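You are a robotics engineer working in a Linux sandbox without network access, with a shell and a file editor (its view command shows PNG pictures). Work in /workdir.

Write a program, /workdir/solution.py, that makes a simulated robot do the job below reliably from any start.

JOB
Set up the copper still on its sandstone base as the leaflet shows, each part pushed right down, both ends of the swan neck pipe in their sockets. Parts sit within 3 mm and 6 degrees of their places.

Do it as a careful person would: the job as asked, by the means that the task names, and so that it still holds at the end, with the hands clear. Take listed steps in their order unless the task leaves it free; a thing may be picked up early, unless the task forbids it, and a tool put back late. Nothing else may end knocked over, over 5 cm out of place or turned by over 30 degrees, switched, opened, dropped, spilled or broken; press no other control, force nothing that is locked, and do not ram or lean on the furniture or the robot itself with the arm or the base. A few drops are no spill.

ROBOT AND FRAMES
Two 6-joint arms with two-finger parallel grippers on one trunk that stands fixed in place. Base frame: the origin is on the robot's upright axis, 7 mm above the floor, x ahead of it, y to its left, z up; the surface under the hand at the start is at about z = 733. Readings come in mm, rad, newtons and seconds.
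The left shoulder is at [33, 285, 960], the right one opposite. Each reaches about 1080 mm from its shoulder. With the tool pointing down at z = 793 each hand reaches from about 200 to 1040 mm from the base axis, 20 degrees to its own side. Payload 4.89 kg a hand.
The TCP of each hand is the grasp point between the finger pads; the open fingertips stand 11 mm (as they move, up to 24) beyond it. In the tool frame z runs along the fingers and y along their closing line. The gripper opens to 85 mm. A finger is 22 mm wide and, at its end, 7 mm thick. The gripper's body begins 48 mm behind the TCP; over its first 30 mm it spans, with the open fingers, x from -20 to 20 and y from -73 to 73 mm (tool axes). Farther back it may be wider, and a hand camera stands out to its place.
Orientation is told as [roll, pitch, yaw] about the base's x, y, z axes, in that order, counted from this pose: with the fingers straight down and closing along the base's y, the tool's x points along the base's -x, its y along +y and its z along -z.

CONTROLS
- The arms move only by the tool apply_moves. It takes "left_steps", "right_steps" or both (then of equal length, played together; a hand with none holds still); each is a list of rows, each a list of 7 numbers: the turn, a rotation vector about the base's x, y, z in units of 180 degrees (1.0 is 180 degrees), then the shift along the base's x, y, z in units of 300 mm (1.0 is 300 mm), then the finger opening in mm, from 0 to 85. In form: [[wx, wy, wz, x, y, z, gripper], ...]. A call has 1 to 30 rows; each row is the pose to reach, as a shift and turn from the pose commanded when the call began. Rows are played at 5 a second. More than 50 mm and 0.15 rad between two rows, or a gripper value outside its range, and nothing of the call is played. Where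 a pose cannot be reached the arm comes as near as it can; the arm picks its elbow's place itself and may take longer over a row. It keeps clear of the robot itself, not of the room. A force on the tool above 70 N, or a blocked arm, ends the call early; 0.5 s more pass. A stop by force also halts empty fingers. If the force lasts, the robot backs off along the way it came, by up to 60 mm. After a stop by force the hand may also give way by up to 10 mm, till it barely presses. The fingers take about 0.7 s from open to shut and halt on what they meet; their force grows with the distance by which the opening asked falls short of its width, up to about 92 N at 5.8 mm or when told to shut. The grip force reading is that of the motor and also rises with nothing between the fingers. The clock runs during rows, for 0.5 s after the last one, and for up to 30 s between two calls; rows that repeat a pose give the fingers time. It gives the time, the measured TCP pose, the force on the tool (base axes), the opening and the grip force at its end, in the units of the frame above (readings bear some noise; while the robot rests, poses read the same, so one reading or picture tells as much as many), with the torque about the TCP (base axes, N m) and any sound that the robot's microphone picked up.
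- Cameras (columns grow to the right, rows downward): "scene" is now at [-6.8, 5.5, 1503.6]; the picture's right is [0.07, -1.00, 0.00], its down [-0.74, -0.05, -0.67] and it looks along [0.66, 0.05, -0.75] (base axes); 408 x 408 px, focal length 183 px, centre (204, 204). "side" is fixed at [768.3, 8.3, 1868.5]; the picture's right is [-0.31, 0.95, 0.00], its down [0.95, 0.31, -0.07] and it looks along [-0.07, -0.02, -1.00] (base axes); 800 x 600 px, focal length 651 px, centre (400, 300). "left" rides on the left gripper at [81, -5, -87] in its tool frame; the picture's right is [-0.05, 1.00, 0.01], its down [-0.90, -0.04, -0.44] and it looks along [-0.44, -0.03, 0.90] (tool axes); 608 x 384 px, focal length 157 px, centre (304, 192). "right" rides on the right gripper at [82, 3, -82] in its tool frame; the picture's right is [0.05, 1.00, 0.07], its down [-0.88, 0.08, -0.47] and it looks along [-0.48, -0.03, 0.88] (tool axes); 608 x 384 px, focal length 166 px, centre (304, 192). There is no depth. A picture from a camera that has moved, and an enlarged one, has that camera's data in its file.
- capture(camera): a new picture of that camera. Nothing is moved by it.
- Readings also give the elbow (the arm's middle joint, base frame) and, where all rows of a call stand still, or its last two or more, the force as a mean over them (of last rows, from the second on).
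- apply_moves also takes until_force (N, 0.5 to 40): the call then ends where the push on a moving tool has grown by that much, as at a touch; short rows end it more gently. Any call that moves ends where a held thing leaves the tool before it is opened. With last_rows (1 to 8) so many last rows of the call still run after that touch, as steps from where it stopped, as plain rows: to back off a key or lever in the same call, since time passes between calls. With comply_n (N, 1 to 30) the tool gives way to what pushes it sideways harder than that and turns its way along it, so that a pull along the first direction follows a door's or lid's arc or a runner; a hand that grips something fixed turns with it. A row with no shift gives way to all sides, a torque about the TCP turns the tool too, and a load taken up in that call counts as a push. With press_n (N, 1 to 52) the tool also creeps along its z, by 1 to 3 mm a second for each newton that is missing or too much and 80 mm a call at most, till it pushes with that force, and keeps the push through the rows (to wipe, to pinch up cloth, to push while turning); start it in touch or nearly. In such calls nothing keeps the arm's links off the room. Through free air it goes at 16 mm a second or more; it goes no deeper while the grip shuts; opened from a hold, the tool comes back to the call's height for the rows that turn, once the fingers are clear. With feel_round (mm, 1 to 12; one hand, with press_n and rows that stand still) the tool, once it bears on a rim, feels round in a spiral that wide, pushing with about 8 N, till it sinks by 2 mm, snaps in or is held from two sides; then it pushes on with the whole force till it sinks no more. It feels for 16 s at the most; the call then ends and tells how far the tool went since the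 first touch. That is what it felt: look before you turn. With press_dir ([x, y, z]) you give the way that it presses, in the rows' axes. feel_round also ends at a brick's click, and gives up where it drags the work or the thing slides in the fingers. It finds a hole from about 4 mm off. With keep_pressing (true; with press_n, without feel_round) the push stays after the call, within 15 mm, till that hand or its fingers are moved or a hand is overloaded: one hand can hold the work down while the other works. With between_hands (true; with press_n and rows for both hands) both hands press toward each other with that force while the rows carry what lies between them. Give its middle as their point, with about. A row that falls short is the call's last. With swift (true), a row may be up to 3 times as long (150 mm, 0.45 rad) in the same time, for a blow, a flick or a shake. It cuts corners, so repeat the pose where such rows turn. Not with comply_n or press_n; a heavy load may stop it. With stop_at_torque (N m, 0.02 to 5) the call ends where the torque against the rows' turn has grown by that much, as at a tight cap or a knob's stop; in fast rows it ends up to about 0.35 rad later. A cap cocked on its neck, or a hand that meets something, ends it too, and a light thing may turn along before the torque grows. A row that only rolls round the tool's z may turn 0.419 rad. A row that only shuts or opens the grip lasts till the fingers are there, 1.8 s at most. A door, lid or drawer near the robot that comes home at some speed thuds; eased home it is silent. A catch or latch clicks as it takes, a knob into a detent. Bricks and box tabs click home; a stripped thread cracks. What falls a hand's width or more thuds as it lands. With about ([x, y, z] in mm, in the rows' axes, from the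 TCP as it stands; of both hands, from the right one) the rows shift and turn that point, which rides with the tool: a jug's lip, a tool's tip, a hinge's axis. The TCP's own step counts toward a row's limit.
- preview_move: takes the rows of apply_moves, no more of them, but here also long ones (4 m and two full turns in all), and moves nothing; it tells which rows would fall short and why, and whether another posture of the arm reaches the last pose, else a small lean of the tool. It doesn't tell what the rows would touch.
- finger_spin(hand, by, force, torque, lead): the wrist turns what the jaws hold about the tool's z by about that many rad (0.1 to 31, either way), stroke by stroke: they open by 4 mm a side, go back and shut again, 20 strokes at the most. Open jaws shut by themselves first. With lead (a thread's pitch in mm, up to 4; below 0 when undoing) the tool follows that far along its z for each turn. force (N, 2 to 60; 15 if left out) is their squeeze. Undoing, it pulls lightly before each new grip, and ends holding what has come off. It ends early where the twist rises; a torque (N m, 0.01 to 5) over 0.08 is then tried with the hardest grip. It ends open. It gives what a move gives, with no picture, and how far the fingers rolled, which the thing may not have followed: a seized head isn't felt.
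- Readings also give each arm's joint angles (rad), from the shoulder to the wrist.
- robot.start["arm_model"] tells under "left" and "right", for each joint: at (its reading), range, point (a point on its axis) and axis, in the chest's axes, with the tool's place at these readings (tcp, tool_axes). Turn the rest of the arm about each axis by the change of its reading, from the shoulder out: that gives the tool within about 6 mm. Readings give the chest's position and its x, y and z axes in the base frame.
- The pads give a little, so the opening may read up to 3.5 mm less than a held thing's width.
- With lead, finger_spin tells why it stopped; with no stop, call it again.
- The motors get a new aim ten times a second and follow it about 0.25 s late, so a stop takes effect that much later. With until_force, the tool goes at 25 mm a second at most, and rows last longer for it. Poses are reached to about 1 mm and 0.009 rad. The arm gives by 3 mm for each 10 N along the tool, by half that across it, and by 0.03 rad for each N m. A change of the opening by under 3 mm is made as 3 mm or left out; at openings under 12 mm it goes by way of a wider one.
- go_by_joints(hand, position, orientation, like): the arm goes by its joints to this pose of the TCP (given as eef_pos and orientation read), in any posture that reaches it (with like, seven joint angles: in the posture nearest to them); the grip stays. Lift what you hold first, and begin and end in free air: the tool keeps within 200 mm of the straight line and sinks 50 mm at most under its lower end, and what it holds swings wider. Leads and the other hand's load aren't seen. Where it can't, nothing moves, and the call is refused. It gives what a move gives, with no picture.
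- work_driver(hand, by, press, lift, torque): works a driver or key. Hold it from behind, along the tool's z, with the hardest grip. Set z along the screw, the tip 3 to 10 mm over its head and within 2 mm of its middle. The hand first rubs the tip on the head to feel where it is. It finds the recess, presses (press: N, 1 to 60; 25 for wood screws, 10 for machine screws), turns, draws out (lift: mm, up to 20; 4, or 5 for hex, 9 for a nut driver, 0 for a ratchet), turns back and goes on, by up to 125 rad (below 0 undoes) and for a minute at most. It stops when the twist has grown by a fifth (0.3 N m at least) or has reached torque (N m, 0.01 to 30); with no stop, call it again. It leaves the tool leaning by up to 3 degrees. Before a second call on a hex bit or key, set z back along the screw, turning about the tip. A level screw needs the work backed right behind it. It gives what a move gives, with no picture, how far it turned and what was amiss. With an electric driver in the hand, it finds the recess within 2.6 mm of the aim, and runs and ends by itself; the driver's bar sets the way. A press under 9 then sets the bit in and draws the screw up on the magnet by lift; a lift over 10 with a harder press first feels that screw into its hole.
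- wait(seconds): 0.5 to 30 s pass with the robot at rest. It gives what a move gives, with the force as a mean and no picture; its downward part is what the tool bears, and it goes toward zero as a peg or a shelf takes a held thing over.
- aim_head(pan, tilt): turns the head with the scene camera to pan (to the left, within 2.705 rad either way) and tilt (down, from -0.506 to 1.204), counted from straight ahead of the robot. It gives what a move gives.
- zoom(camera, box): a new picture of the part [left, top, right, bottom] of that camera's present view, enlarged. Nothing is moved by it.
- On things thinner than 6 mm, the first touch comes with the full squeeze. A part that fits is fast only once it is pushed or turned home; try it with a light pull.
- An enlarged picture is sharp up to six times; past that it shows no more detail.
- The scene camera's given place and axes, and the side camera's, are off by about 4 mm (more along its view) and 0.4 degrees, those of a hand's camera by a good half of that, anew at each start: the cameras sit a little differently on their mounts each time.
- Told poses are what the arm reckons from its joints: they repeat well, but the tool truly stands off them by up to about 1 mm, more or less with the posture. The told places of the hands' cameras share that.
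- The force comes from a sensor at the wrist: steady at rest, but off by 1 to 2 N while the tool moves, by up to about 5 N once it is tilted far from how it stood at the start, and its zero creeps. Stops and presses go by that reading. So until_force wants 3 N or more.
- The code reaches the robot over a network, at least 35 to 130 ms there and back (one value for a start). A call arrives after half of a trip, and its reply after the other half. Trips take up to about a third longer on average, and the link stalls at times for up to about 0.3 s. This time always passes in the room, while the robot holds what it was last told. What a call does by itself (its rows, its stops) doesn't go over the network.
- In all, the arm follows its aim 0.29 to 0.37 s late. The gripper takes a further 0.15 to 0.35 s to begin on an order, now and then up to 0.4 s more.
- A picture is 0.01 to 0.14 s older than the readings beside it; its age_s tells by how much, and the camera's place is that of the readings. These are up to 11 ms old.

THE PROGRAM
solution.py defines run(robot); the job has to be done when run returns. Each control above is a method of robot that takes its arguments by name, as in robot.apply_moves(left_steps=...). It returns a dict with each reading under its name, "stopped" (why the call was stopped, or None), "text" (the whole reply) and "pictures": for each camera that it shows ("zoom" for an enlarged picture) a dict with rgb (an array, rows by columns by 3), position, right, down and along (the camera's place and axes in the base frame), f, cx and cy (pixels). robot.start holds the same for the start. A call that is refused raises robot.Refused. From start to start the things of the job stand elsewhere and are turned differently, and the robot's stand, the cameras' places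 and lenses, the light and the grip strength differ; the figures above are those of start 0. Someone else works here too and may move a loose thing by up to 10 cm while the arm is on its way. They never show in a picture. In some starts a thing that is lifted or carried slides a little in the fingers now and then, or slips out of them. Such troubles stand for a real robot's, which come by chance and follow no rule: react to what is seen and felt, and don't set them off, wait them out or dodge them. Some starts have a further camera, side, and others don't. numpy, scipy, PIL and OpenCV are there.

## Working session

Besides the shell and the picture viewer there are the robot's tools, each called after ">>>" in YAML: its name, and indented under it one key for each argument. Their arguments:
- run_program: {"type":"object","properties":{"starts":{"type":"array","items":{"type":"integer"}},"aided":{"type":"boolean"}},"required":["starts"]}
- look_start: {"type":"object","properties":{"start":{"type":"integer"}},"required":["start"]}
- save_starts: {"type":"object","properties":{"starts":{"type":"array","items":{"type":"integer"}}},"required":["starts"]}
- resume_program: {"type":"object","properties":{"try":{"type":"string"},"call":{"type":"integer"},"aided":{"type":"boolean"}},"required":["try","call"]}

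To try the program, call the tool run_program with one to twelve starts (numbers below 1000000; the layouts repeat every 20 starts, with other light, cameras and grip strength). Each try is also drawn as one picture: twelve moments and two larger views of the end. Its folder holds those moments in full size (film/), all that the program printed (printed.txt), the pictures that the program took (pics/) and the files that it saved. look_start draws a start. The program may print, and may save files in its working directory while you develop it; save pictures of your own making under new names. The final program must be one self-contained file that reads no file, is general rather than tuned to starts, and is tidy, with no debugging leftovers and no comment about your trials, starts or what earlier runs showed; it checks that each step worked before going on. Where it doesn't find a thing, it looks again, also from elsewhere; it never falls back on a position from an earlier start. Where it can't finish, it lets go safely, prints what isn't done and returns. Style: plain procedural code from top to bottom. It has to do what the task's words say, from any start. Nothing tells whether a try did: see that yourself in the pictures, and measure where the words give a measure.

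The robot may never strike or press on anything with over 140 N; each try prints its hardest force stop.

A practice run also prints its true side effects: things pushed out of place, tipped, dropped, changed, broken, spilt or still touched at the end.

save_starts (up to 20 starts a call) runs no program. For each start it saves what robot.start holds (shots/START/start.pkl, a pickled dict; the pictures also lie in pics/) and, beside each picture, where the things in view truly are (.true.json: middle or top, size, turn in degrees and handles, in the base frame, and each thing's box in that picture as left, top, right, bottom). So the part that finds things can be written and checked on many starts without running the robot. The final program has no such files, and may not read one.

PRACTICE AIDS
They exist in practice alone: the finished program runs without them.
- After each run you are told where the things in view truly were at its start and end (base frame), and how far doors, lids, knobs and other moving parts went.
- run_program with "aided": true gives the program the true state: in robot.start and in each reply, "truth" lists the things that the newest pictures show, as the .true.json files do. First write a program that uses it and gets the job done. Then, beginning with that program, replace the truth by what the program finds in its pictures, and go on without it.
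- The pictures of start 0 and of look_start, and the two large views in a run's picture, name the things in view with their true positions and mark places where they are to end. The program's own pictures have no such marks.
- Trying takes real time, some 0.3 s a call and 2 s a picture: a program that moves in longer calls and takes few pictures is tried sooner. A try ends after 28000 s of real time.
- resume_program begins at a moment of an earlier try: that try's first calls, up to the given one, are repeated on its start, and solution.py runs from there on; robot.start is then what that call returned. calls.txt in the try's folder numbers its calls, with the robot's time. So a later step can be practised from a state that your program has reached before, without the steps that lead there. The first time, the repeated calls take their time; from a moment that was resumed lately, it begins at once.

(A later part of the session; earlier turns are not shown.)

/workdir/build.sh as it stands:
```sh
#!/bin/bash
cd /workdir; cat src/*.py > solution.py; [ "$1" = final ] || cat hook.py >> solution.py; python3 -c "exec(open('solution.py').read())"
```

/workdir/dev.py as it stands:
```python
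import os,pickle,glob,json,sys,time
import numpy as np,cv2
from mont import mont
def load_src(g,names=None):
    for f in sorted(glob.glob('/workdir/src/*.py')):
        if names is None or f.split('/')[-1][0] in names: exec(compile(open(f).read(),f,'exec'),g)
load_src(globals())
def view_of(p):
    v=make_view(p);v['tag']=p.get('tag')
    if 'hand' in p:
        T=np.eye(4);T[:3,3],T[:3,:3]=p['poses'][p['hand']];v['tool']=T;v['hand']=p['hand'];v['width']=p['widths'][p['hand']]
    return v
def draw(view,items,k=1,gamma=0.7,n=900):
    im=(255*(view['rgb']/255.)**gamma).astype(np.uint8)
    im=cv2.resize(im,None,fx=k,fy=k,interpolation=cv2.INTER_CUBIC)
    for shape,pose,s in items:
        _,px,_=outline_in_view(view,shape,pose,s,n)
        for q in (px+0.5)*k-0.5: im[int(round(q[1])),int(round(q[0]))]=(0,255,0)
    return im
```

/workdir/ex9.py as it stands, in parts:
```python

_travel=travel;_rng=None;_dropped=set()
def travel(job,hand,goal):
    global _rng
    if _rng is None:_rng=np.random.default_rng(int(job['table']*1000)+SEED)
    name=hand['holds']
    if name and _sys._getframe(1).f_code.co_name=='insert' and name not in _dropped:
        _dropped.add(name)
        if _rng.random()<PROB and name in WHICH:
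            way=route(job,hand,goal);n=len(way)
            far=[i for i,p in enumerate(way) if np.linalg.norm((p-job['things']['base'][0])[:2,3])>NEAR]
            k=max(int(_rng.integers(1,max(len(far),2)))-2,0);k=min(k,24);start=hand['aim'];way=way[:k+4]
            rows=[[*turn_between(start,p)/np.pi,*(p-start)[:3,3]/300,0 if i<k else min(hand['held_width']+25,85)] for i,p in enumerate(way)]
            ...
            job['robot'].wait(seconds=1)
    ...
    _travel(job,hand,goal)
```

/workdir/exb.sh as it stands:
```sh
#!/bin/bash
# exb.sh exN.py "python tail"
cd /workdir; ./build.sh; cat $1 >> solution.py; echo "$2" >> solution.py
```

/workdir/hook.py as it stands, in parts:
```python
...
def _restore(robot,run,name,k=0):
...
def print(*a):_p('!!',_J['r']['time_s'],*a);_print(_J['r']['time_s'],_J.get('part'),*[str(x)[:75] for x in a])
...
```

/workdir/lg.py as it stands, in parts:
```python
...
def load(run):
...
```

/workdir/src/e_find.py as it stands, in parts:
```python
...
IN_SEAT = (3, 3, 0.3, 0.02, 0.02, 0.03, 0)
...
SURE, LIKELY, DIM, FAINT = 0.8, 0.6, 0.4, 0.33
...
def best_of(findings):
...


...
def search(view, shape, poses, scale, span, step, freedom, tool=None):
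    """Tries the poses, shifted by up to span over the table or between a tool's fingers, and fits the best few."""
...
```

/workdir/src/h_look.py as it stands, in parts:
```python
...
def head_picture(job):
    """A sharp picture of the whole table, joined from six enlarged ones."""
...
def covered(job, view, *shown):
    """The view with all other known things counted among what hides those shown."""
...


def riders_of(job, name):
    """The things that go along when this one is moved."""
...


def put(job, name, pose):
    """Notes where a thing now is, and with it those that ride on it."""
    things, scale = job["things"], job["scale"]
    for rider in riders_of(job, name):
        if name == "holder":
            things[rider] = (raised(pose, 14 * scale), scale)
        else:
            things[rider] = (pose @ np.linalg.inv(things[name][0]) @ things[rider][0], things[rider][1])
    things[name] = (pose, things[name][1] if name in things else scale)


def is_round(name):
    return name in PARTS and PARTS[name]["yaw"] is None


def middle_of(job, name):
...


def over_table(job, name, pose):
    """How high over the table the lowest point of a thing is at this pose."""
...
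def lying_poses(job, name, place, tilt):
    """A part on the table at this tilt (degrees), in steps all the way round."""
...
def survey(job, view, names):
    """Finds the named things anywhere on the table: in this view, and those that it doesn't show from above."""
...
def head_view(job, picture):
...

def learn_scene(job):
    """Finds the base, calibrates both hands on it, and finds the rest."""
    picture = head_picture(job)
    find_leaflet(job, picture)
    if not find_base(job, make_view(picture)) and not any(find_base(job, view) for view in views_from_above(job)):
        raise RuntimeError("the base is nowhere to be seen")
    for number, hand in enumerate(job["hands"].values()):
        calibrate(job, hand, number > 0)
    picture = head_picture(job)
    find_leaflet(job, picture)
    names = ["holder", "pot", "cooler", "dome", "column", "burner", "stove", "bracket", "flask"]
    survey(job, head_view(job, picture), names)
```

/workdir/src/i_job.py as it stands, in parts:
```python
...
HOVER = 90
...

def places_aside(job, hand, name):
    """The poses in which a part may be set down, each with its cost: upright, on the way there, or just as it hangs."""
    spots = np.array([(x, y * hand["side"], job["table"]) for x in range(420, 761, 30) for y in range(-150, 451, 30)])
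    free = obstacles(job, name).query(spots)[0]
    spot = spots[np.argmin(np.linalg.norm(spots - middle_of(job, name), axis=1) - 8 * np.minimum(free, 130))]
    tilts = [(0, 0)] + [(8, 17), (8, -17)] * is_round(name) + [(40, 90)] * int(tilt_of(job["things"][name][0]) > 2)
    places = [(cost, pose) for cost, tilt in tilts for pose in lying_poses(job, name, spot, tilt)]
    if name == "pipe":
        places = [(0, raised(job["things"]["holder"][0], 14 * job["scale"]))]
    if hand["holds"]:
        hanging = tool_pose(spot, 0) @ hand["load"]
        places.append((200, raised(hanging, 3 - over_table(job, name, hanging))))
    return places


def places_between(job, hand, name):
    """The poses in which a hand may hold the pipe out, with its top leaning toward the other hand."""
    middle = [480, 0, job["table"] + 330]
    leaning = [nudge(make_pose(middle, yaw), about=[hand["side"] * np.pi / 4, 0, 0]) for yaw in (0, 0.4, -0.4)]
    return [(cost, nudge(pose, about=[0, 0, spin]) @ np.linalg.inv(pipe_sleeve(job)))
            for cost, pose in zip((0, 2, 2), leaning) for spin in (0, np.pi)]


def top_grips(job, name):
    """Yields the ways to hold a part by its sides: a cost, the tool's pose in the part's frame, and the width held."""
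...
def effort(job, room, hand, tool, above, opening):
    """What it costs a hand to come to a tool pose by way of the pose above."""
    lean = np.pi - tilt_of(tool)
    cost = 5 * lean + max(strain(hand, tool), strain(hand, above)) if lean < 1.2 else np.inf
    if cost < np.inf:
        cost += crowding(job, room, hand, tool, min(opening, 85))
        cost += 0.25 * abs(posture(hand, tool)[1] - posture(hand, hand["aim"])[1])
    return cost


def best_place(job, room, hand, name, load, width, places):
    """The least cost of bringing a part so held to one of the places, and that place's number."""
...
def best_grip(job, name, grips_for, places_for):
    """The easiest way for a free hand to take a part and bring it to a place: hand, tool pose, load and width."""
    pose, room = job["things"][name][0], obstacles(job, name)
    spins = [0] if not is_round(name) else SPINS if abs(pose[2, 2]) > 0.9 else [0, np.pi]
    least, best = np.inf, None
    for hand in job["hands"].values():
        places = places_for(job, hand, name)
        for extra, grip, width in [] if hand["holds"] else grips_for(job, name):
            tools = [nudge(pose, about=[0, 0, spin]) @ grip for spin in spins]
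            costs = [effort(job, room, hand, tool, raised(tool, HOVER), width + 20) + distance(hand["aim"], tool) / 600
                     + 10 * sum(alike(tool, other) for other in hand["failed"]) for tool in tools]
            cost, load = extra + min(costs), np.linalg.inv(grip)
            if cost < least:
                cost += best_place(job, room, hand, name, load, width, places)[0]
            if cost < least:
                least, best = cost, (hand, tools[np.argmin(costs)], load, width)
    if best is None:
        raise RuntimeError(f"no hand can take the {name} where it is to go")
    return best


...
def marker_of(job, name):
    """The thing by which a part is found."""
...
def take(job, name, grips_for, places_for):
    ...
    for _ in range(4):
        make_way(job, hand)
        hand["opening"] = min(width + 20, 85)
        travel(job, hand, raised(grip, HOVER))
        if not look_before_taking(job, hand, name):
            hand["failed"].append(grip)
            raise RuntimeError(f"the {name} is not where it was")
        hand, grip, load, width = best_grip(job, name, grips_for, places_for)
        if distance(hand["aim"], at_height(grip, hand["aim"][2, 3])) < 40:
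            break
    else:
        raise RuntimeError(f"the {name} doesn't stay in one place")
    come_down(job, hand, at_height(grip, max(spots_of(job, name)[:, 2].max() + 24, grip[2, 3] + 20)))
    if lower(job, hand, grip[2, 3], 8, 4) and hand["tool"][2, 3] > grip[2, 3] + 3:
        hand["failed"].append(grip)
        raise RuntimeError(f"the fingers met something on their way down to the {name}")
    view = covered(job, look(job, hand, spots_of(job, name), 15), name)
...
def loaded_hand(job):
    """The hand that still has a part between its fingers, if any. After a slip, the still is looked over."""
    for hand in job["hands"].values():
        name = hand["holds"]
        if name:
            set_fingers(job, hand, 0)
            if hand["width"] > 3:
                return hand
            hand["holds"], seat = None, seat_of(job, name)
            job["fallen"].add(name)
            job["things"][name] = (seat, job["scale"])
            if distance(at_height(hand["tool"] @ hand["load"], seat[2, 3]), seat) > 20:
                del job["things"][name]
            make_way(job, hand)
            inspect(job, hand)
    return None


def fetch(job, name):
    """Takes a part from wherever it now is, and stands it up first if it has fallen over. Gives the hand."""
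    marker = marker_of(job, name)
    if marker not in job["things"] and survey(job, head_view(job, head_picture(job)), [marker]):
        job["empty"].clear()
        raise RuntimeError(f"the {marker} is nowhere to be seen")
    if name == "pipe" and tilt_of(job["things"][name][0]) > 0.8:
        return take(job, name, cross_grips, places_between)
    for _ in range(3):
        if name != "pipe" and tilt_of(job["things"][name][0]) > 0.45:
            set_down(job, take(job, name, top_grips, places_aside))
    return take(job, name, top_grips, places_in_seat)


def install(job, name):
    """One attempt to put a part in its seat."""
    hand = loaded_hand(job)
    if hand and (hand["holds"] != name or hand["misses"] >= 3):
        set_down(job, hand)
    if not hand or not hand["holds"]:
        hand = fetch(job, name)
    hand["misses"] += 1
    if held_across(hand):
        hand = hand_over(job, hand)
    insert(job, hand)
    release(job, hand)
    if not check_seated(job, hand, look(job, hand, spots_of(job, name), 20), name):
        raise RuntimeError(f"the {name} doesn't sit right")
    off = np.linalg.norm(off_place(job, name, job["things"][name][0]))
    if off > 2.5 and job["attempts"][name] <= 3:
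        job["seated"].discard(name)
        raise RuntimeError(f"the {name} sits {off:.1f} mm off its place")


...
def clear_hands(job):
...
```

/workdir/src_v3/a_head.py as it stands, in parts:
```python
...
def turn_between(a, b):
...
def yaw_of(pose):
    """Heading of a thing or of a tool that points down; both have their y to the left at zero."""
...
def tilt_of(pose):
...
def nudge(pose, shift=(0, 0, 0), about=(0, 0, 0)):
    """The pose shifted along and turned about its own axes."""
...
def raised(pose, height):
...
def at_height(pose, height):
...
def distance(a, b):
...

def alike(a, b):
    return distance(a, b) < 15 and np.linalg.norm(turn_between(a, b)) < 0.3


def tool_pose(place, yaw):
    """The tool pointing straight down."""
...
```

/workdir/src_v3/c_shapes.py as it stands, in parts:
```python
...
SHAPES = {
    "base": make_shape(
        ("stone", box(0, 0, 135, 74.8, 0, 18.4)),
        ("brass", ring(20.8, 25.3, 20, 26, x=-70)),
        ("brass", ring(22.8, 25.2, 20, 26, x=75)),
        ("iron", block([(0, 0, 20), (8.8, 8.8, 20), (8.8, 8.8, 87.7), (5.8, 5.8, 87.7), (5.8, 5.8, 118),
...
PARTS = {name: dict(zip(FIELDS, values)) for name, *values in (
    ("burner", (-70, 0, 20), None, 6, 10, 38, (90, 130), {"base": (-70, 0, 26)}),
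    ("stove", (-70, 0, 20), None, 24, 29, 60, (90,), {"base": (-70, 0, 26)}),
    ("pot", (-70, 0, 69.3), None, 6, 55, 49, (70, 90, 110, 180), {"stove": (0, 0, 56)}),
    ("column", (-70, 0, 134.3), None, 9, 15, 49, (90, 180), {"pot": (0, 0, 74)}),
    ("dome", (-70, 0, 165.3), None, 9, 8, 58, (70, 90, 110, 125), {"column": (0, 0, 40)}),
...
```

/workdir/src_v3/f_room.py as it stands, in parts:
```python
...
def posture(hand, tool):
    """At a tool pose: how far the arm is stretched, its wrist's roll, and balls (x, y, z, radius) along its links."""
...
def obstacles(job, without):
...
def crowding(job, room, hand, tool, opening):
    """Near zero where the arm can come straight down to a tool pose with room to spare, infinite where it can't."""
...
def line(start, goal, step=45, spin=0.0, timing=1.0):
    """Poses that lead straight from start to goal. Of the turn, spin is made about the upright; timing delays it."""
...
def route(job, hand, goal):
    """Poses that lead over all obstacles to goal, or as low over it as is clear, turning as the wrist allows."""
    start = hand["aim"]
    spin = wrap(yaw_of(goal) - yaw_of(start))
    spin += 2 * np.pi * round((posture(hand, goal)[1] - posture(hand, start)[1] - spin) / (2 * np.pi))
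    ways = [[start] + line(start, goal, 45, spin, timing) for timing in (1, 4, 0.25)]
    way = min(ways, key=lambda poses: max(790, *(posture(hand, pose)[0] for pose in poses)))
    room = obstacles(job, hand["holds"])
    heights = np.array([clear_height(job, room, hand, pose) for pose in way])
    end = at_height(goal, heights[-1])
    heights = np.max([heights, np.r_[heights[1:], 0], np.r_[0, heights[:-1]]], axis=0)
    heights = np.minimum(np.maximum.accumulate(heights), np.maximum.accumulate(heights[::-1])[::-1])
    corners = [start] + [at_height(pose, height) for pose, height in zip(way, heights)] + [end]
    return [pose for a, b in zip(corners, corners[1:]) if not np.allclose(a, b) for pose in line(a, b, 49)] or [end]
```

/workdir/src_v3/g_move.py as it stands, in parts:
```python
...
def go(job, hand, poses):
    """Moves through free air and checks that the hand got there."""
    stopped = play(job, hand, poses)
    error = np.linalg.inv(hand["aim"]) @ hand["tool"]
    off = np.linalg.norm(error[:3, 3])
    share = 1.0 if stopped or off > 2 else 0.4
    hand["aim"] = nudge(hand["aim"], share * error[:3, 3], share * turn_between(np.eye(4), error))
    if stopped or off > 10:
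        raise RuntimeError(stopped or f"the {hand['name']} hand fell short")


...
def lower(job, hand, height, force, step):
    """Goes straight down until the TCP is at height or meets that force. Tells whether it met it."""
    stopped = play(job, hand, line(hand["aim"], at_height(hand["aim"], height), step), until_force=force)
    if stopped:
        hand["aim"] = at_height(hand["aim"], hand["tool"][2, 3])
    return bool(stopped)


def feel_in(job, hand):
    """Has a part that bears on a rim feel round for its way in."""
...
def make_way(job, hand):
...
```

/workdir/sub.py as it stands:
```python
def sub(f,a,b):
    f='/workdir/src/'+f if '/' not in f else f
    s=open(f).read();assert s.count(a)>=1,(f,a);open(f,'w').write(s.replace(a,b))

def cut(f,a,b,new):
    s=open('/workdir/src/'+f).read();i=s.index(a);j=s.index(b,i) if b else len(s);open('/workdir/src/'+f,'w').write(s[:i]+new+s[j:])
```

>>> run_program:
  starts: [168,169]
  aided: true

```text
start 168: the program ran to its end; ended at 676 s after 424 calls; force stops 0; side effects: none; picture: runs/024_start168/film.png
truly, at the start (base frame, mm): sandstone still base middle [605.0, -94.0, 792.0], turned 174.0 degrees; brass spirit burner middle [513.0, -445.0, 751.0], turned -179.0 degrees; iron stove drum middle [861.0, -179.0, 759.0], turned -37.0 degrees; copper still pot middle [549.0, 95.0, 769.0], turned 43.0 degrees; brass herb column middle [685.0, 98.0, 751.0], turned -114.0 degrees; copper onion dome middle [566.0, 220.0, 760.0], turned -179.0 degrees; blue scent flask middle [890.0, 233.0, 762.0], turned -138.0 degrees; iron ring bracket middle [514.0, -290.0, 743.0], turned -150.0 degrees; copper cooler drum middle [698.0, -265.0, 776.0], turned -112.0 degrees; copper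 swan neck pipe middle [851.0, -377.0, 795.0], turned -137.0 degrees
truly, at the end (base frame, mm): sandstone still base middle [604.0, -95.0, 792.0], turned 174.0 degrees; brass spirit burner middle [677.0, -102.0, 772.0], turned -137.0 degrees; iron stove drum middle [676.0, -102.0, 780.0], turned -20.0 degrees; copper still pot middle [676.0, -103.0, 841.0], turned 9.0 degrees; brass herb column middle [677.0, -102.0, 891.0], turned -163.0 degrees; copper onion dome middle [677.0, -102.0, 933.0], turned -175.0 degrees; blue scent flask middle [526.0, -86.0, 782.0], turned 44.0 degrees; iron ring bracket middle [525.0, -104.0, 834.0], turned 174.0 degrees; copper cooler drum middle [526.0, -87.0, 863.0], turned -96.0 degrees; copper swan neck pipe middle [852.0, -377.0, 795.0], turned -138.0 degrees
63.5 burner Trouble: DROP [([527.0, -435.0, 751.0], 0)].
78.7 burner Trouble: the burner is not between the fingers.
118.6 stove Trouble: DROP [([845.0, -179.0, 759.0], 0)].
174.8 pot Trouble: DROP [([509.0, 110.0, 769.0], 0)].
226.9 column Trouble: DROP [([741.0, 33.0, 751.0], 0)].
281.6 dome Trouble: DROP [([558.0, 99.0, 755.0], 124)].
455.1 cooler Trouble: DROP [([697.0, -265.0, 776.0], 0)].
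509.9 pipe Trouble: DROP [([852.0, -377.0, 795.0], 0)].
538.9 pipe Trouble: the pipe is not where it was.
563.2 pipe Trouble: the pipe is not where it was.
583.1 pipe Trouble: the pipe is not where it was.
627.9 pipe Trouble: the pipe is not where it was.
666.1 pipe Trouble: no hand can take the pipe where it is to go.
666.1 pipe Trouble: no hand can take the pipe where it is to go.
666.1 pipe Trouble: no hand can take the pipe where it is to go.
666.1 pipe Trouble: no hand can take the pipe where it is to go.
666.1 pipe Trouble: no hand can take the pipe where it is to go.
666.1 pipe Trouble: no hand can take the pipe where it is to go.
666.1 pipe Trouble: no hand can take the pipe where it is to go.
666.1 pipe Stopped: the pipe won't go in.
675.9 pipe Not done: pipe
ENDS burn 0.9/0 stov 0.9/0 pot 1.2/0 colu 0.9/0 dome 0.7/0 flas 1.3/0 brac 1.0/2 cool 0.9/2 pipe 407.2/0
cpu 147

start 169: the program ran to its end; ended at 285 s after 213 calls; force stops 0; side effects: none; picture: runs/024_start169/film.png
truly, at the start (base frame, mm): sandstone still base middle [589.0, 243.0, 803.0], turned -121.0 degrees; brass spirit burner middle [828.0, 434.0, 764.0], turned 139.0 degrees; iron stove drum middle [611.0, -207.0, 772.0], turned 166.0 degrees; copper still pot middle [642.0, -42.0, 781.0], turned -152.0 degrees; brass herb column middle [813.0, 134.0, 764.0], turned 58.0 degrees; copper onion dome middle [730.0, 520.0, 773.0], turned 166.0 degrees; blue scent flask middle [866.0, -282.0, 774.0], turned -77.0 degrees; iron ring bracket middle [506.0, -8.0, 756.0], turned -77.0 degrees; copper cooler drum middle [814.0, 250.0, 788.0], turned -74.0 degrees; copper swan neck pipe middle [894.0, -113.0, 806.0], turned -88.0 degrees; pipe holder middle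 [894.0, -113.0, 783.0], turned -88.0 degrees; leaflet middle [1008.0, 280.0, 887.0], turned -97.0 degrees; bag of rose petals middle [1016.0, -412.0, 765.0], turned -76.0 degrees
truly, at the end (base frame, mm): sandstone still base middle [589.0, 243.0, 803.0], turned -121.0 degrees; brass spirit burner middle [624.0, 303.0, 784.0], turned 122.0 degrees; iron stove drum middle [625.0, 302.0, 792.0], turned -153.0 degrees; copper still pot middle [624.0, 302.0, 850.0], turned -123.0 degrees; brass herb column middle [695.0, 82.0, 764.0], turned -110.0 degrees; copper onion dome middle [730.0, 520.0, 773.0], turned 166.0 degrees; blue scent flask middle [866.0, -282.0, 774.0], turned -77.0 degrees; iron ring bracket middle [506.0, -8.0, 756.0], turned -77.0 degrees; copper cooler drum middle [814.0, 250.0, 788.0], turned -74.0 degrees; copper swan neck pipe middle [894.0, -113.0, 806.0], turned -88.0 degrees
61.4 burner Trouble: DROP [([822.0, 430.0, 764.0], 0)].
77.4 burner Trouble: the burner is not between the fingers.
79.3 burner Trouble: the burner is not where it was.
145.3 stove Trouble: DROP [([621.0, -128.0, 772.0], 0)].
199.6 pot Trouble: DROP [([636.0, -22.0, 781.0], 0)].
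249.6 column Trouble: DROP [([695.0, 82.0, 764.0], 180)].
267.0 column Trouble: the left hand fell short.
268.3 column Trouble: the left hand fell short.
269.7 column Trouble: the left hand fell short.
271.1 column Trouble: the left hand fell short.
272.5 column Trouble: the left hand fell short.
273.8 column Trouble: the left hand fell short.
275.2 column Trouble: the left hand fell short.
276.6 column Trouble: the left hand fell short.
277.9 column Trouble: the left hand fell short.
279.2 column Trouble: the left hand fell short.
280.6 column Trouble: the left hand fell short.
280.6 column Stopped: the column won't go in.
284.6 column Not done: column, dome, flask, bracket, cooler, pipe
ENDS burn 0.7/0 stov 0.8/0 pot 1.0/0 colu 267.2/180 dome 291.8/0 flas 559.7/0 brac 207.6/0 cool 285.3/0 pipe 490.0/0
cpu 37
```

```bash
cd /workdir && grep -A22 "DROP \[(\[695" runs/024_start169/trace.txt | cut -c1-200; echo; grep -A22 "DROP \[(\[822" runs/024_start169/trace.txt | cut -c1-150; echo; grep -A18 "DROP \[(\[527" runs/024_start168/trace.txt | cut -c1-150
```

```text
!! 249.6 Trouble: DROP [([695.0, 82.0, 764.0], 180)].
    50 refind T base 0.98 [-0.5  0.1 -0. ] 1.000
    bare 1.0
    51 check_seated T pot 0.99 [ 0.6 -0.4  0.1] 1.000
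    51 check_seated pot 1.00 [ 0.3 -1.3  0.1] 1.000
    SEATED pot True [1.  0.8] tilt 0.2
    52 align_head base 0.96 [ 0.5  0.1 -0.3] 1.000
    52 FIND column 1.00 [701.6  82.2 777.8] 179
258.5 GRIP column left [695.9  72.  762.6] yaw -88 lean 51
    53 refind T column 0.97 [0.9 0.6 0.6] 1.000
264.7 GRIP column left [703.4  87.2 762.7] yaw 35 lean 53
267.0 EXTRA {'left hand out of reach, approached as far as the arm can': 'row 5 (row 5: joint 3 at its end (1 is at the shoulder); short by 2.0 mm and 0.122 rad)'}
!! 267.0 Trouble: the left hand fell short.
267.0 GRIP column left [703.4  87.2 762.7] yaw 35 lean 53
268.3 EXTRA {'left hand out of reach, approached as far as the arm can': 'row 1 (row 1: joint 3 at its end (1 is at the shoulder); short by 1.0 mm and 0.122 rad)'}
!! 268.3 Trouble: the left hand fell short.
268.3 GRIP column left [703.4  87.2 762.7] yaw 35 lean 53
269.7 EXTRA {'left hand out of reach, approached as far as the arm can': 'row 1 (row 1: joint 3 at its end (1 is at the shoulder); short by 1.0 mm and 0.122 rad)'}
!! 269.7 Trouble: the left hand fell short.
269.7 GRIP column left [703.4  87.2 762.7] yaw 35 lean 53
271.1 EXTRA {'left hand out of reach, approached as far as the arm can': 'row 1 (row 1: joint 3 at its end (1 is at the shoulder); short by 1.0 mm and 0.105 rad)'}
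!! 271.1 Trouble: the left hand fell short.
271.1 GRIP column left [703.4  87.2 762.7] yaw 35 lean 53

!! 61.4 Trouble: DROP [([822.0, 430.0, 764.0], 0)].
    12 align_head base 0.97 [ 0.2  0.  -0.2] 1.000
    12 FIND burner 0.94 [758.8 397.3 813.4] 129
68.1 GRIP burner left [821.9 432.5 770.9] yaw 33 lean 15
    13 refind T burner 0.27 [  2.7   1.  -10.8] 1.000
    13 refind burner 0.79 [17.4  8.4 -4.5] 1.000
    13 FIND burner 0.97 [822.7 429.9 744.7] 1
    13 refind T dome 0.95 [ 0.1 -1.6  0. ] 0.995
72.5 GRIP burner left [822.8 430.3 776. ] yaw 27 lean -0
    lower 8 False z 775.7 dev [-0.2  0.3 -0.3] [0.7, 0.3, -0.3]
    14 take T burner 0.01 [ 3.3  1.3 -4. ] 1.000
    14 take burner 0.02 [ 2.7 23.8 -0.1] 1.000
!! 77.4 Trouble: the burner is not between the fingers.
77.4 GRIP burner left [822.8 430.3 776. ] yaw 27 lean -0
    15 refind T burner 0.04 [-1.  -0.9  9.6] 1.000
    15 refind burner 0.02 [-4.3 -1.  21.2] 1.000
    15 FIND burner 0.60 [846.9 517.  759.1] 129
!! 79.3 Trouble: the burner is not where it was.
    16 align_head base 0.97 [ 0.3  0.1 -0.3] 1.000
    16 FIND burner 0.94 [792.4 488.1 806.4] 127
84.1 GRIP burner left [848.5 524.8 771.5] yaw 37 lean 13
    17 refind T burner 0.28 [-0.6  0.9 -1. ] 1.000
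    17 refind burner 0.57 [ 15.3   8.2 -11.9] 1.000

!! 63.5 Trouble: DROP [([527.0, -435.0, 751.0], 0)].
    12 align_head base 0.98 [ 0.1  0.  -0.1] 1.000
    12 FIND burner 0.91 [ 529.6 -437.   726.8] 1
70.2 GRIP burner right [ 527.4 -434.8  762.7] yaw 24 lean 0
    13 refind T burner 0.93 [-0.6  1.4  0.8] 1.000
    13 refind T bracket 0.78 [-0.3 -0.   0. ] 1.002
    13 refind bracket 0.78 [-0.3 -0.   0. ] 1.002
74.1 GRIP burner right [ 527.4 -433.9  762.8] yaw 21 lean 0
    lower 8 False z 762.6 dev [-0.  -0.1 -0.2] [0.4, 0.0, 0.0]
    14 take T burner 0.01 [-2.1 -1.8  2.2] 1.000
    14 take burner 0.06 [-7.1 17.6  2. ] 1.000
!! 78.7 Trouble: the burner is not between the fingers.
78.7 GRIP burner right [ 527.4 -433.9  762.8] yaw 21 lean 0
    15 refind T burner 0.00 [  6.5   4.8 -21. ] 1.000
    15 refind burner 0.02 [10.   3.4  8.8] 1.000
    15 FIND burner 0.97 [ 547.9 -379.6  730.4] 0
    15 refind T bracket 0.79 [ 0.1  0.  -0. ] 1.002
    15 refind bracket 0.79 [ 0.1  0.  -0. ] 1.002
80.8 GRIP burner right [ 547.9 -379.6  762.7] yaw 62 lean -0
```

```bash
cd /workdir && python3 - <<'E'
from sub import *
sub('a_head.py','''def alike(a, b):
    return distance(a, b) < 15 and''','''def sideways(a, b):
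    return np.linalg.norm(a[:2, 3] - b[:2, 3])


def alike(a, b):
    return sideways(a, b) < 15 and''')
sub('f_room.py','''    ways = [[start] + line(start, goal, 45, spin, timing) for timing in (1, 4, 0.25)]
    way = min(ways,''','''    upright = tool_pose((start + goal)[:3, 3] / 2, yaw_of(start) + spin / 2)
    ways = [line(start, goal, 45, spin, timing) for timing in (1, 4, 0.25)]
    ways.append(line(start, upright, 45, spin / 2) + line(upright, goal, 45, spin / 2))
    way = [start] + min(ways,''')
sub('g_move.py','''    if stopped or off > 10:
        raise RuntimeError(stopped or f"the {hand['name']} hand fell short")
''','''    if stopped:
        raise RuntimeError(stopped)
    if off > 10 or np.linalg.norm(turn_between(np.eye(4), error)) > 0.1:
        hand["failed"].append(poses[-1])
        raise RuntimeError(f"the {hand['name']} hand fell short")
''')
sub('i_job.py','''        cost += 0.25 * abs(posture(hand, tool)[1] - posture(hand, hand["aim"])[1])
''','''        cost += 0.25 * abs(posture(hand, tool)[1] - posture(hand, hand["aim"])[1])
        cost += 10 * sum(alike(tool, other) or alike(above, other) for other in hand["failed"])
''')
sub('i_job.py','''            costs = [effort(job, room, hand, tool, raised(tool, HOVER), width + 20) + distance(hand["aim"], tool) / 600
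                     + 10 * sum(alike(tool, other) for other in hand["failed"]) for tool in tools]
''','''            costs = [effort(job, room, hand, tool, raised(tool, HOVER), width + 20) + distance(hand["aim"], tool) / 600
                     for tool in tools]
''')
sub('i_job.py','if distance(hand["aim"], at_height(grip, hand["aim"][2, 3])) < 40:','if sideways(hand["aim"], grip) < 40:')
sub('i_job.py','if distance(at_height(hand["tool"] @ hand["load"], seat[2, 3]), seat) > 20:','if sideways(hand["tool"] @ hand["load"], seat) > 20:')
sub('i_job.py','places = [(0, raised(job["things"]["holder"][0], 14 * job["scale"]))]','places = [(0, in_holder(job))]')
cut('h_look.py','def put(job','def is_round','''def in_holder(job):
    """The pose of the pipe when it stands in its holder."""
    return raised(job["things"]["holder"][0], 14 * job["scale"])


def put(job, name, pose):
    """Notes where a thing now is, and with it those that ride on it."""
    things = job["things"]
    before, size = things.get(name, (pose, job["scale"]))
    things[name] = (pose, size)
    for rider in riders_of(job, name):
        put(job, rider, in_holder(job) if name == "holder" else pose @ np.linalg.inv(before) @ things[rider][0])


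''')
sub('h_look.py','''def learn_scene(job):''','''def find_lost(job, name):
    """Looks all over the table for a thing, and for the pipe first in its holder."""
    view = head_view(job, head_picture(job))
    found = best_of([])
    if name == "pipe":
        found = search(covered(job, view), SHAPES[name], [in_holder(job)], job["scale"], 6, 1, IN_SEAT)
    if found[0] > LIKELY:
        put(job, name, found[1])
    elif survey(job, view, [name]):
        job["empty"].clear()
        raise RuntimeError(f"the {name} is nowhere to be seen")


def learn_scene(job):''')
sub('i_job.py','''    marker = marker_of(job, name)
    if marker not in job["things"] and survey(job, head_view(job, head_picture(job)), [marker]):
        job["empty"].clear()
        raise RuntimeError(f"the {marker} is nowhere to be seen")
''','''    if marker_of(job, name) not in job["things"]:
        find_lost(job, marker_of(job, name))
''')
sub('i_job.py','''    hand = loaded_hand(job)
    if hand and (hand["holds"] != name''','''    hand = loaded_hand(job)
    if job["attempts"][name] % 4 == 0:
        make_way(job, None)
    if hand and (hand["holds"] != name''')
sub('i_job.py','"""One attempt to put a part in its seat."""','"""One attempt to put a part in its seat. After several in vain, the arms begin afresh."""')
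E
cat >> ex9.py <<'E'
def _resumed(robot):
    job=_restore(robot,RUN,NAME);n=0
    while NAME not in job['seated'] and n<8:
        n+=1;job['attempts'][NAME]=n
        try:install(job,next(p for p in PARTS if p not in job['seated']))
        except RuntimeError as e:print('Trouble',e)
    clear_hands(job);print(len(job['seated']),NAME in job['seated'])
E
./exb.sh ex9.py "SEED,PROB,NEAR,WHICH=0,0.8,110,list(PARTS)"
```

```text
(no output)
```

>>> run_program:
  starts: [168,169,170,171]
  aided: true

```text
start 168: the program ran to its end; ended at 555 s after 387 calls; force stops 0; side effects: none; picture: runs/025_start168/film.png
truly, at the start (base frame, mm): sandstone still base middle [605.0, -94.0, 792.0], turned 174.0 degrees; brass spirit burner middle [513.0, -445.0, 751.0], turned -179.0 degrees; iron stove drum middle [861.0, -179.0, 759.0], turned -37.0 degrees; copper still pot middle [549.0, 95.0, 769.0], turned 43.0 degrees; brass herb column middle [685.0, 98.0, 751.0], turned -114.0 degrees; copper onion dome middle [566.0, 220.0, 760.0], turned -179.0 degrees; blue scent flask middle [890.0, 233.0, 762.0], turned -138.0 degrees; iron ring bracket middle [514.0, -290.0, 743.0], turned -150.0 degrees; copper cooler drum middle [698.0, -265.0, 776.0], turned -112.0 degrees; copper swan neck pipe middle [851.0, -377.0, 795.0], turned -137.0 degrees
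truly, at the end (base frame, mm): sandstone still base middle [605.0, -94.0, 792.0], turned 174.0 degrees; brass spirit burner middle [676.0, -102.0, 772.0], turned -136.0 degrees; iron stove drum middle [677.0, -102.0, 780.0], turned -18.0 degrees; copper still pot middle [677.0, -102.0, 841.0], turned 8.0 degrees; brass herb column middle [677.0, -102.0, 891.0], turned -165.0 degrees; copper onion dome middle [677.0, -102.0, 933.0], turned 155.0 degrees; blue scent flask middle [527.0, -86.0, 782.0], turned 64.0 degrees; iron ring bracket middle [525.0, -103.0, 834.0], turned 174.0 degrees; copper cooler drum middle [527.0, -86.0, 863.0], turned -89.0 degrees; copper swan neck pipe middle [602.0, -94.0, 947.0], turned 173.0 degrees
66.3 burner Trouble: DROP [([528.0, -431.0, 751.0], 0)].
115.6 stove Trouble: DROP [([865.0, -183.0, 759.0], 0)].
170.6 pot Trouble: DROP [([531.0, 113.0, 769.0], 0)].
222.3 column Trouble: DROP [([657.0, 18.0, 751.0], 0)].
278.4 dome Trouble: DROP [([597.0, 84.0, 755.0], 124)].
450.8 cooler Trouble: DROP [([698.0, -266.0, 776.0], 0)].
506.7 pipe Trouble: DROP [([851.0, -377.0, 795.0], 0)].
554.5 pipe The still is set up.
ENDS burn 1.5/0 stov 1.0/0 pot 0.9/0 colu 0.9/0 dome 0.9/0 flas 0.5/0 brac 0.7/2 cool 0.5/2 pipe 0.9/1
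cpu 60

start 169: the program ran to its end; ended at 660 s after 446 calls; force stops 0; side effects: none; picture: runs/025_start169/film.png
truly, at the start (base frame, mm): sandstone still base middle [589.0, 243.0, 803.0], turned -121.0 degrees; brass spirit burner middle [828.0, 434.0, 764.0], turned 139.0 degrees; iron stove drum middle [611.0, -207.0, 772.0], turned 166.0 degrees; copper still pot middle [642.0, -42.0, 781.0], turned -152.0 degrees; brass herb column middle [813.0, 134.0, 764.0], turned 58.0 degrees; copper onion dome middle [730.0, 520.0, 773.0], turned 166.0 degrees; blue scent flask middle [866.0, -282.0, 774.0], turned -77.0 degrees; iron ring bracket middle [506.0, -8.0, 756.0], turned -77.0 degrees; copper cooler drum middle [814.0, 250.0, 788.0], turned -74.0 degrees; copper swan neck pipe middle [894.0, -113.0, 806.0], turned -88.0 degrees; pipe holder middle [894.0, -113.0, 783.0], turned -88.0 degrees; leaflet middle [1008.0, 280.0, 887.0], turned -97.0 degrees; bag of rose petals middle [1016.0, -412.0, 765.0], turned -76.0 degrees
truly, at the end (base frame, mm): sandstone still base middle [589.0, 243.0, 803.0], turned -121.0 degrees; brass spirit burner middle [624.0, 302.0, 784.0], turned 126.0 degrees; iron stove drum middle [625.0, 303.0, 792.0], turned -156.0 degrees; copper still pot middle [625.0, 302.0, 850.0], turned -130.0 degrees; brass herb column middle [625.0, 302.0, 897.0], turned -71.0 degrees; copper onion dome middle [625.0, 302.0, 937.0], turned 118.0 degrees; blue scent flask middle [550.0, 180.0, 794.0], turned -156.0 degrees; iron ring bracket middle [564.0, 172.0, 843.0], turned -121.0 degrees; copper cooler drum middle [550.0, 180.0, 871.0], turned -80.0 degrees; copper swan neck pipe middle [586.0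, 240.0, 950.0], turned -122.0 degrees
62.7 burner Trouble: DROP [([823.0, 429.0, 764.0], 0)].
129.7 stove Trouble: DROP [([626.0, -170.0, 772.0], 0)].
182.7 pot Trouble: DROP [([642.0, -21.0, 781.0], 0)].
234.0 column Trouble: DROP [([738.0, 123.0, 764.0], 180)].
343.7 dome Trouble: DROP [([795.0, 544.0, 768.0], 124)].
503.6 cooler Trouble: DROP [([807.0, 250.0, 788.0], 0)].
562.1 pipe Trouble: DROP [([773.0, -81.0, 751.0], 87)].
596.5 pipe Trouble: the fingers didn't close on the pipe.
660.1 pipe The still is set up.
ENDS burn 0.9/0 stov 0.6/0 pot 0.6/0 colu 0.6/0 dome 0.6/0 flas 0.2/0 brac 0.5/2 cool 0.2/2 pipe 1.9/1
cpu 70

start 170: the program ran to its end; ended at 614 s after 412 calls; force stops 0; side effects: none; picture: runs/025_start170/film.png
truly, at the start (base frame, mm): sandstone still base middle [701.0, 122.0, 805.0], turned -69.0 degrees; brass spirit burner middle [751.0, 485.0, 768.0], turned -53.0 degrees; iron stove drum middle [619.0, -273.0, 776.0], turned -173.0 degrees; copper still pot middle [689.0, -158.0, 784.0], turned 119.0 degrees; brass herb column middle [526.0, -250.0, 768.0], turned 92.0 degrees; copper onion dome middle [743.0, 358.0, 777.0], turned 97.0 degrees; blue scent flask middle [484.0, 129.0, 778.0], turned 148.0 degrees; iron ring bracket middle [575.0, -3.0, 761.0], turned -87.0 degrees; copper cooler drum middle [429.0, 293.0, 790.0], turned 128.0 degrees; copper swan neck pipe middle [916.0, -82.0, 808.0], turned -70.0 degrees
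truly, at the end (base frame, mm): sandstone still base middle [701.0, 122.0, 805.0], turned -69.0 degrees; brass spirit burner middle [678.0, 183.0, 787.0], turned -70.0 degrees; iron stove drum middle [678.0, 182.0, 795.0], turned -32.0 degrees; copper still pot middle [678.0, 182.0, 849.0], turned -134.0 degrees; brass herb column middle [679.0, 183.0, 893.0], turned 130.0 degrees; copper onion dome middle [678.0, 183.0, 931.0], turned 36.0 degrees; blue scent flask middle [726.0, 56.0, 796.0], turned 99.0 degrees; iron ring bracket middle [740.0, 62.0, 842.0], turned -69.0 degrees; copper cooler drum middle [726.0, 56.0, 869.0], turned 156.0 degrees; copper swan neck pipe middle [701.0, 119.0, 943.0], turned -69.0 degrees
63.1 burner Trouble: DROP [([751.0, 479.0, 768.0], 0)].
134.4 stove Trouble: DROP [([604.0, -189.0, 776.0], 0)].
193.5 pot Trouble: DROP [([694.0, -185.0, 784.0], 0)].
249.5 column Trouble: DROP [([601.0, 36.0, 768.0], 0)].
307.1 dome Trouble: DROP [([562.0, 256.0, 772.0], 124)].
477.9 cooler Trouble: DROP [([420.0, 278.0, 790.0], 0)].
536.6 pipe Trouble: DROP [([793.0, -71.0, 756.0], 87)].
614.3 pipe The still is set up.
ENDS burn 0.5/0 stov 1.1/0 pot 0.9/0 colu 1.5/0 dome 0.5/0 flas 0.8/0 brac 0.5/2 cool 0.7/2 pipe 1.2/1
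cpu 67

start 171: the program ran to its end; ended at 261 s after 179 calls; force stops 0; side effects: none; picture: runs/025_start171/film.png
truly, at the start (base frame, mm): sandstone still base middle [643.0, 31.0, 806.0], turned -79.0 degrees; brass spirit burner middle [469.0, 102.0, 764.0], turned -57.0 degrees; iron stove drum middle [684.0, -239.0, 773.0], turned 34.0 degrees; copper still pot middle [645.0, 400.0, 782.0], turned 88.0 degrees; brass herb column middle [786.0, -116.0, 764.0], turned 23.0 degrees; copper onion dome middle [765.0, 165.0, 774.0], turned 74.0 degrees; blue scent flask middle [393.0, -234.0, 775.0], turned 78.0 degrees; iron ring bracket middle [467.0, -49.0, 756.0], turned 161.0 degrees; copper cooler drum middle [599.0, 257.0, 789.0], turned 60.0 degrees; copper swan neck pipe middle [817.0, -268.0, 809.0], turned -88.0 degrees; leaflet middle [962.0, 147.0, 874.0], turned -88.0 degrees; pipe holder middle [817.0, -268.0, 784.0], turned -88.0 degrees
truly, at the end (base frame, mm): sandstone still base middle [643.0, 31.0, 806.0], turned -79.0 degrees; brass spirit burner middle [629.0, 104.0, 786.0], turned -40.0 degrees; iron stove drum middle [629.0, 103.0, 794.0], turned 59.0 degrees; copper still pot middle [629.0, 103.0, 855.0], turned 60.0 degrees; brass herb column middle [813.0, -97.0, 769.0], turned 101.0 degrees; copper onion dome middle [765.0, 165.0, 774.0], turned 74.0 degrees; blue scent flask middle [393.0, -234.0, 775.0], turned 78.0 degrees; iron ring bracket middle [467.0, -49.0, 756.0], turned 161.0 degrees; copper cooler drum middle [599.0, 257.0, 789.0], turned 60.0 degrees; copper swan neck pipe middle [817.0, -268.0, 809.0], turned -88.0 degrees
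64.5 burner Trouble: DROP [([468.0, 103.0, 764.0], 0)].
117.5 stove Trouble: DROP [([676.0, -222.0, 773.0], 0)].
182.0 pot Trouble: DROP [([683.0, 341.0, 782.0], 0)].
236.2 column Trouble: DROP [([813.0, -97.0, 769.0], 90)].
255.6 column Trouble: no hand can take the column where it is to go.
255.6 column Trouble: no hand can take the column where it is to go.
260.3 column Trouble: no hand can take the column where it is to go.
260.3 column Trouble: no hand can take the column where it is to go.
260.3 column Trouble: no hand can take the column where it is to go.
260.3 column Trouble: no hand can take the column where it is to go.
260.3 column Trouble: no hand can take the column where it is to go.
260.3 column Trouble: no hand can take the column where it is to go.
260.3 column Trouble: no hand can take the column where it is to go.
260.3 column Trouble: no hand can take the column where it is to go.
260.3 column Trouble: no hand can take the column where it is to go.
260.3 column Stopped: the column won't go in.
260.3 column Not done: column, dome, flask, bracket, cooler, pipe
ENDS burn 0.7/0 stov 0.7/0 pot 0.7/0 colu 304.2/90 dome 228.7/0 flas 325.5/0 brac 227.1/0 cool 321.3/0 pipe 375.9/0
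cpu 33
```

```bash
cd /workdir && grep -A14 "DROP \[(\[813" runs/025_start171/trace.txt | cut -c1-150; cat > /tmp/q.py <<'E'
from lg import *
S=pickle.load(open('runs/025_start171/states.pkl','rb'));t,name,job=S[-1]
pose=job['things'][name][0];print(pose);room=obstacles(job,name)
for hand in job['hands'].values():
    places=places_aside(job,hand,name)
    for extra,grip,width in top_grips(job,name):
        for spin in(0,np.pi):
            tool=nudge(pose,about=[0,0,spin])@grip;lean=np.pi-tilt_of(tool)
            if lean<1.2:print(hand['name'],round(lean,2),tool[:3,2].round(1),posture(hand,tool)[0].round(),posture(hand,tool)[1].round(1),round(crowding(job,room,hand,tool,width+20),1),best_place(job,room,hand,name,np.linalg.inv(grip),width,places))
E
PYTHONPATH=. python3 /tmp/q.py
```

```text
!! 236.2 Trouble: DROP [([813.0, -97.0, 769.0], 90)].
    43 refind T base 0.96 [0.5 0.  0. ] 0.999
    bare 1.0
    44 check_seated T pot 0.95 [0.7 0.6 0. ] 1.000
    44 check_seated pot 0.94 [0.5 0.3 0.1] 1.000
    SEATED pot True [-0.1  0.5] tilt 0.7
    45 align_head base 0.98 [-0.5 -0.  -0.2] 1.000
    45 FIND column 0.93 [821.9 -91.  784.9] 90
249.4 GRIP column right [803.7 -94.9 778.5] yaw 3 lean -33
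    46 refind T column 0.60 [-3.3 -0.9  4.1] 1.000
    46 refind column 0.69 [-0.6  0.6  1.5] 1.000
    46 FIND column 0.88 [ 795.6 -101.1  767.8] 89
    46 refind T holder 0.90 [ 1.5  1.1 -0. ] 0.999
!! 255.6 Trouble: no hand can take the column where it is to go.
!! 255.6 Trouble: no hand can take the column where it is to go.Traceback (most recent call last):
  File "/tmp/q.py", line 1, in <module>
    from lg import *
  File "/workdir/lg.py", line 1, in <module>
    from dev import *
  File "/workdir/dev.py", line 2, in <module>
    import numpy as np,cv2
ModuleNotFoundError: No module named 'cv2'
```

```bash
cd /workdir && cp /tmp/q.py q.py && python3 q.py; python3 lg.py 1 1000 025_start171:46
```

```text
[[  -0.01    0.22    0.98  794.88]
 [  -0.     -0.98    0.22 -101.06]
 [   1.      0.      0.01  768.67]
 [   0.      0.      0.      1.  ]]
left 1.06 [-0.9 -0.2 -0.5] 1022.0 0.3 inf (np.float64(2.6762704176891057), 22)
left 1.06 [-0.9 -0.2 -0.5] 1022.0 -2.9 inf (np.float64(2.6335163791449583), 21)
left 0.81 [-0.7 -0.2 -0.7] 974.0 0.4 inf (np.float64(4.934723710858233), 22)
left 0.81 [-0.7 -0.2 -0.7] 974.0 -2.7 inf (np.float64(3.998975358579157), 20)
left 0.56 [-0.5 -0.1 -0.8] 924.0 0.5 inf (np.float64(12.017312595901561), 46)
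left 0.56 [-0.5 -0.1 -0.8] 924.0 -2.6 inf (np.float64(5.807741134272927), 5)
left 0.31 [-0.3 -0.1 -1. ] 873.0 0.6 5.6 (inf, 0)
left 0.31 [-0.3 -0.1 -1. ] 873.0 -2.5 inf (np.float64(13.350588908605832), 53)
left 0.06 [-0.1 -0.  -1. ] 823.0 0.7 1.8 (inf, 0)
left 0.06 [-0.1 -0.  -1. ] 823.0 -2.5 inf (inf, 0)
left 0.19 [ 0.2  0.  -1. ] 780.0 0.7 2.3 (inf, 0)
left 0.19 [ 0.2  0.  -1. ] 780.0 -2.5 3.6 (inf, 0)
left 0.44 [ 0.4  0.1 -0.9] 745.0 0.7 4.7 (inf, 0)
left 0.44 [ 0.4  0.1 -0.9] 745.0 -2.4 4.6 (inf, 0)
left 0.69 [ 0.6  0.1 -0.8] 722.0 0.7 inf (inf, 0)
left 0.69 [ 0.6  0.1 -0.8] 722.0 -2.5 inf (inf, 0)
right 1.06 [-0.9 -0.2 -0.5] 990.0 -0.0 inf (np.float64(2.6920472578890764), 3)
right 1.06 [-0.9 -0.2 -0.5] 990.0 3.1 inf (np.float64(2.639780434779807), 4)
right 0.81 [-0.7 -0.2 -0.7] 935.0 -0.0 inf (np.float64(4.945852738239386), 3)
right 0.81 [-0.7 -0.2 -0.7] 935.0 3.1 inf (np.float64(4.218008766754338), 8)
right 0.56 [-0.5 -0.1 -0.8] 872.0 -0.0 inf (np.float64(12.028127862293715), 27)
right 0.56 [-0.5 -0.1 -0.8] 872.0 3.1 inf (np.float64(5.8459406587988205), 19)
right 0.31 [-0.3 -0.1 -1. ] 804.0 -0.0 4.9 (inf, 0)
right 0.31 [-0.3 -0.1 -1. ] 804.0 3.1 inf (np.float64(13.389039217440239), 67)
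right 0.06 [-0.1 -0.  -1. ] 735.0 -0.0 1.5 (inf, 0)
right 0.06 [-0.1 -0.  -1. ] 735.0 3.1 inf (inf, 0)
right 0.19 [ 0.2  0.  -1. ] 673.0 -0.0 2.1 (inf, 0)
right 0.19 [ 0.2  0.  -1. ] 673.0 3.1 3.5 (inf, 0)
right 0.44 [ 0.4  0.1 -0.9] 621.0 -0.0 3.5 (inf, 0)
right 0.44 [ 0.4  0.1 -0.9] 621.0 3.1 3.4 (inf, 0)
right 0.69 [ 0.6  0.1 -0.8] 585.0 -0.0 6.8 (inf, 0)
right 0.69 [ 0.6  0.1 -0.8] 585.0 3.1 4.7 (inf, 0)
```

View /tmp/a.png

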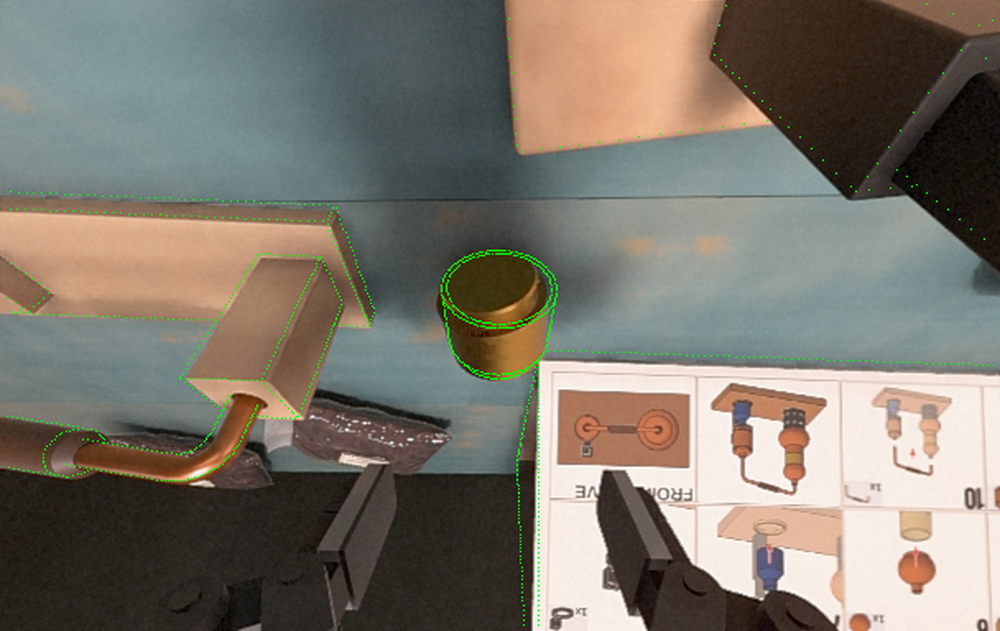

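```bash
cd /workdir && python3 - <<'E'
from sub import *
cut('i_job.py','def places_aside','def places_between','''def places_aside(job, hand, name):
    """The poses in which a part may be set down, each with its cost: upright, lying more handily, or as it hangs."""
    spots = np.array([(x, y * hand["side"], job["table"]) for x in range(420, 761, 30) for y in range(-150, 451, 30)])
    free = obstacles(job, name).query(spots)[0]
    spot = spots[np.argmin(np.linalg.norm(spots - middle_of(job, name), axis=1) - 8 * np.minimum(free, 130))]
    tilts = (0, 17, -17) if is_round(name) else (0,)
    places = [(abs(tilt) / 2, pose) for tilt in tilts for pose in lying_poses(job, name, spot, tilt)]
    if name == "pipe":
        places = [(0, in_holder(job))]
    elif tilt_of(job["things"][name][0]) > 1:
        places += [(70 + 30 * pose[0, 2], pose) for pose in lying_poses(job, name, spot, 90)]
    if hand["holds"]:
        hanging = tool_pose(spot, 0) @ hand["load"]
        places.append((200, raised(hanging, 3 - over_table(job, name, hanging))))
    return places


''')
E
./exb.sh ex9.py "SEED,PROB,NEAR,WHICH=0,0.8,110,list(PARTS)"; grep -A16 "DROP \[(\[773" runs/025_start169/trace.txt | cut -c1-150
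```

```text
!! 562.1 Trouble: DROP [([773.0, -81.0, 751.0], 87)].
    105 refind T base 0.98 [-0.2 -0.2  0. ] 1.001
    bare 1.0
    106 check_seated T dome 0.90 [-0.3 -0.9  0.6] 1.000
    106 check_seated dome 0.91 [ 1.1 -1.   0.6] 1.000
    SEATED dome True [0.1 1.5] tilt 0.5
    107 refind T base 0.92 [ 0.1  0.1 -0. ] 0.999
    bare 1.0
    108 check_seated T cooler 0.90 [ 0.1 -0.4  0.1] 1.000
    108 check_seated cooler 0.90 [ 0.1 -0.6  0.1] 1.000
    SEATED cooler True [ 0.1 -0.3] tilt 1.5
    109 align_head base 0.94 [-0.3 -0.3  0. ] 1.000
    109 find_lost pipe 0.14 [ 5.  -3.9  0. ] 1.000
    109 FIND pipe 0.86 [729.1 -93.  744.4] 88
575.2 GRIP pipe right [ 804.5 -112.6  776.9] yaw -83 lean -4
    110 refind T pipe 0.48 [-0.7  0.5 -1.9] 1.000
    110 refind pipe 0.74 [ 5.2  0.1 -0.9] 1.000
```

```bash
cd /workdir && sed -i 's/default_rng(int(job\[.table.\]\*1000)+SEED)/default_rng(int(job["things"]["base"][0][0,3]*1000)+SEED)/' ex9.py && grep default_rng ex9.py && ./exb.sh ex9.py "SEED,PROB,NEAR,WHICH=0,1,110,list(PARTS)[1:]"
```

```text
    if _rng is None:_rng=np.random.default_rng(int(job["things"]["base"][0][0,3]*1000)+SEED)
```

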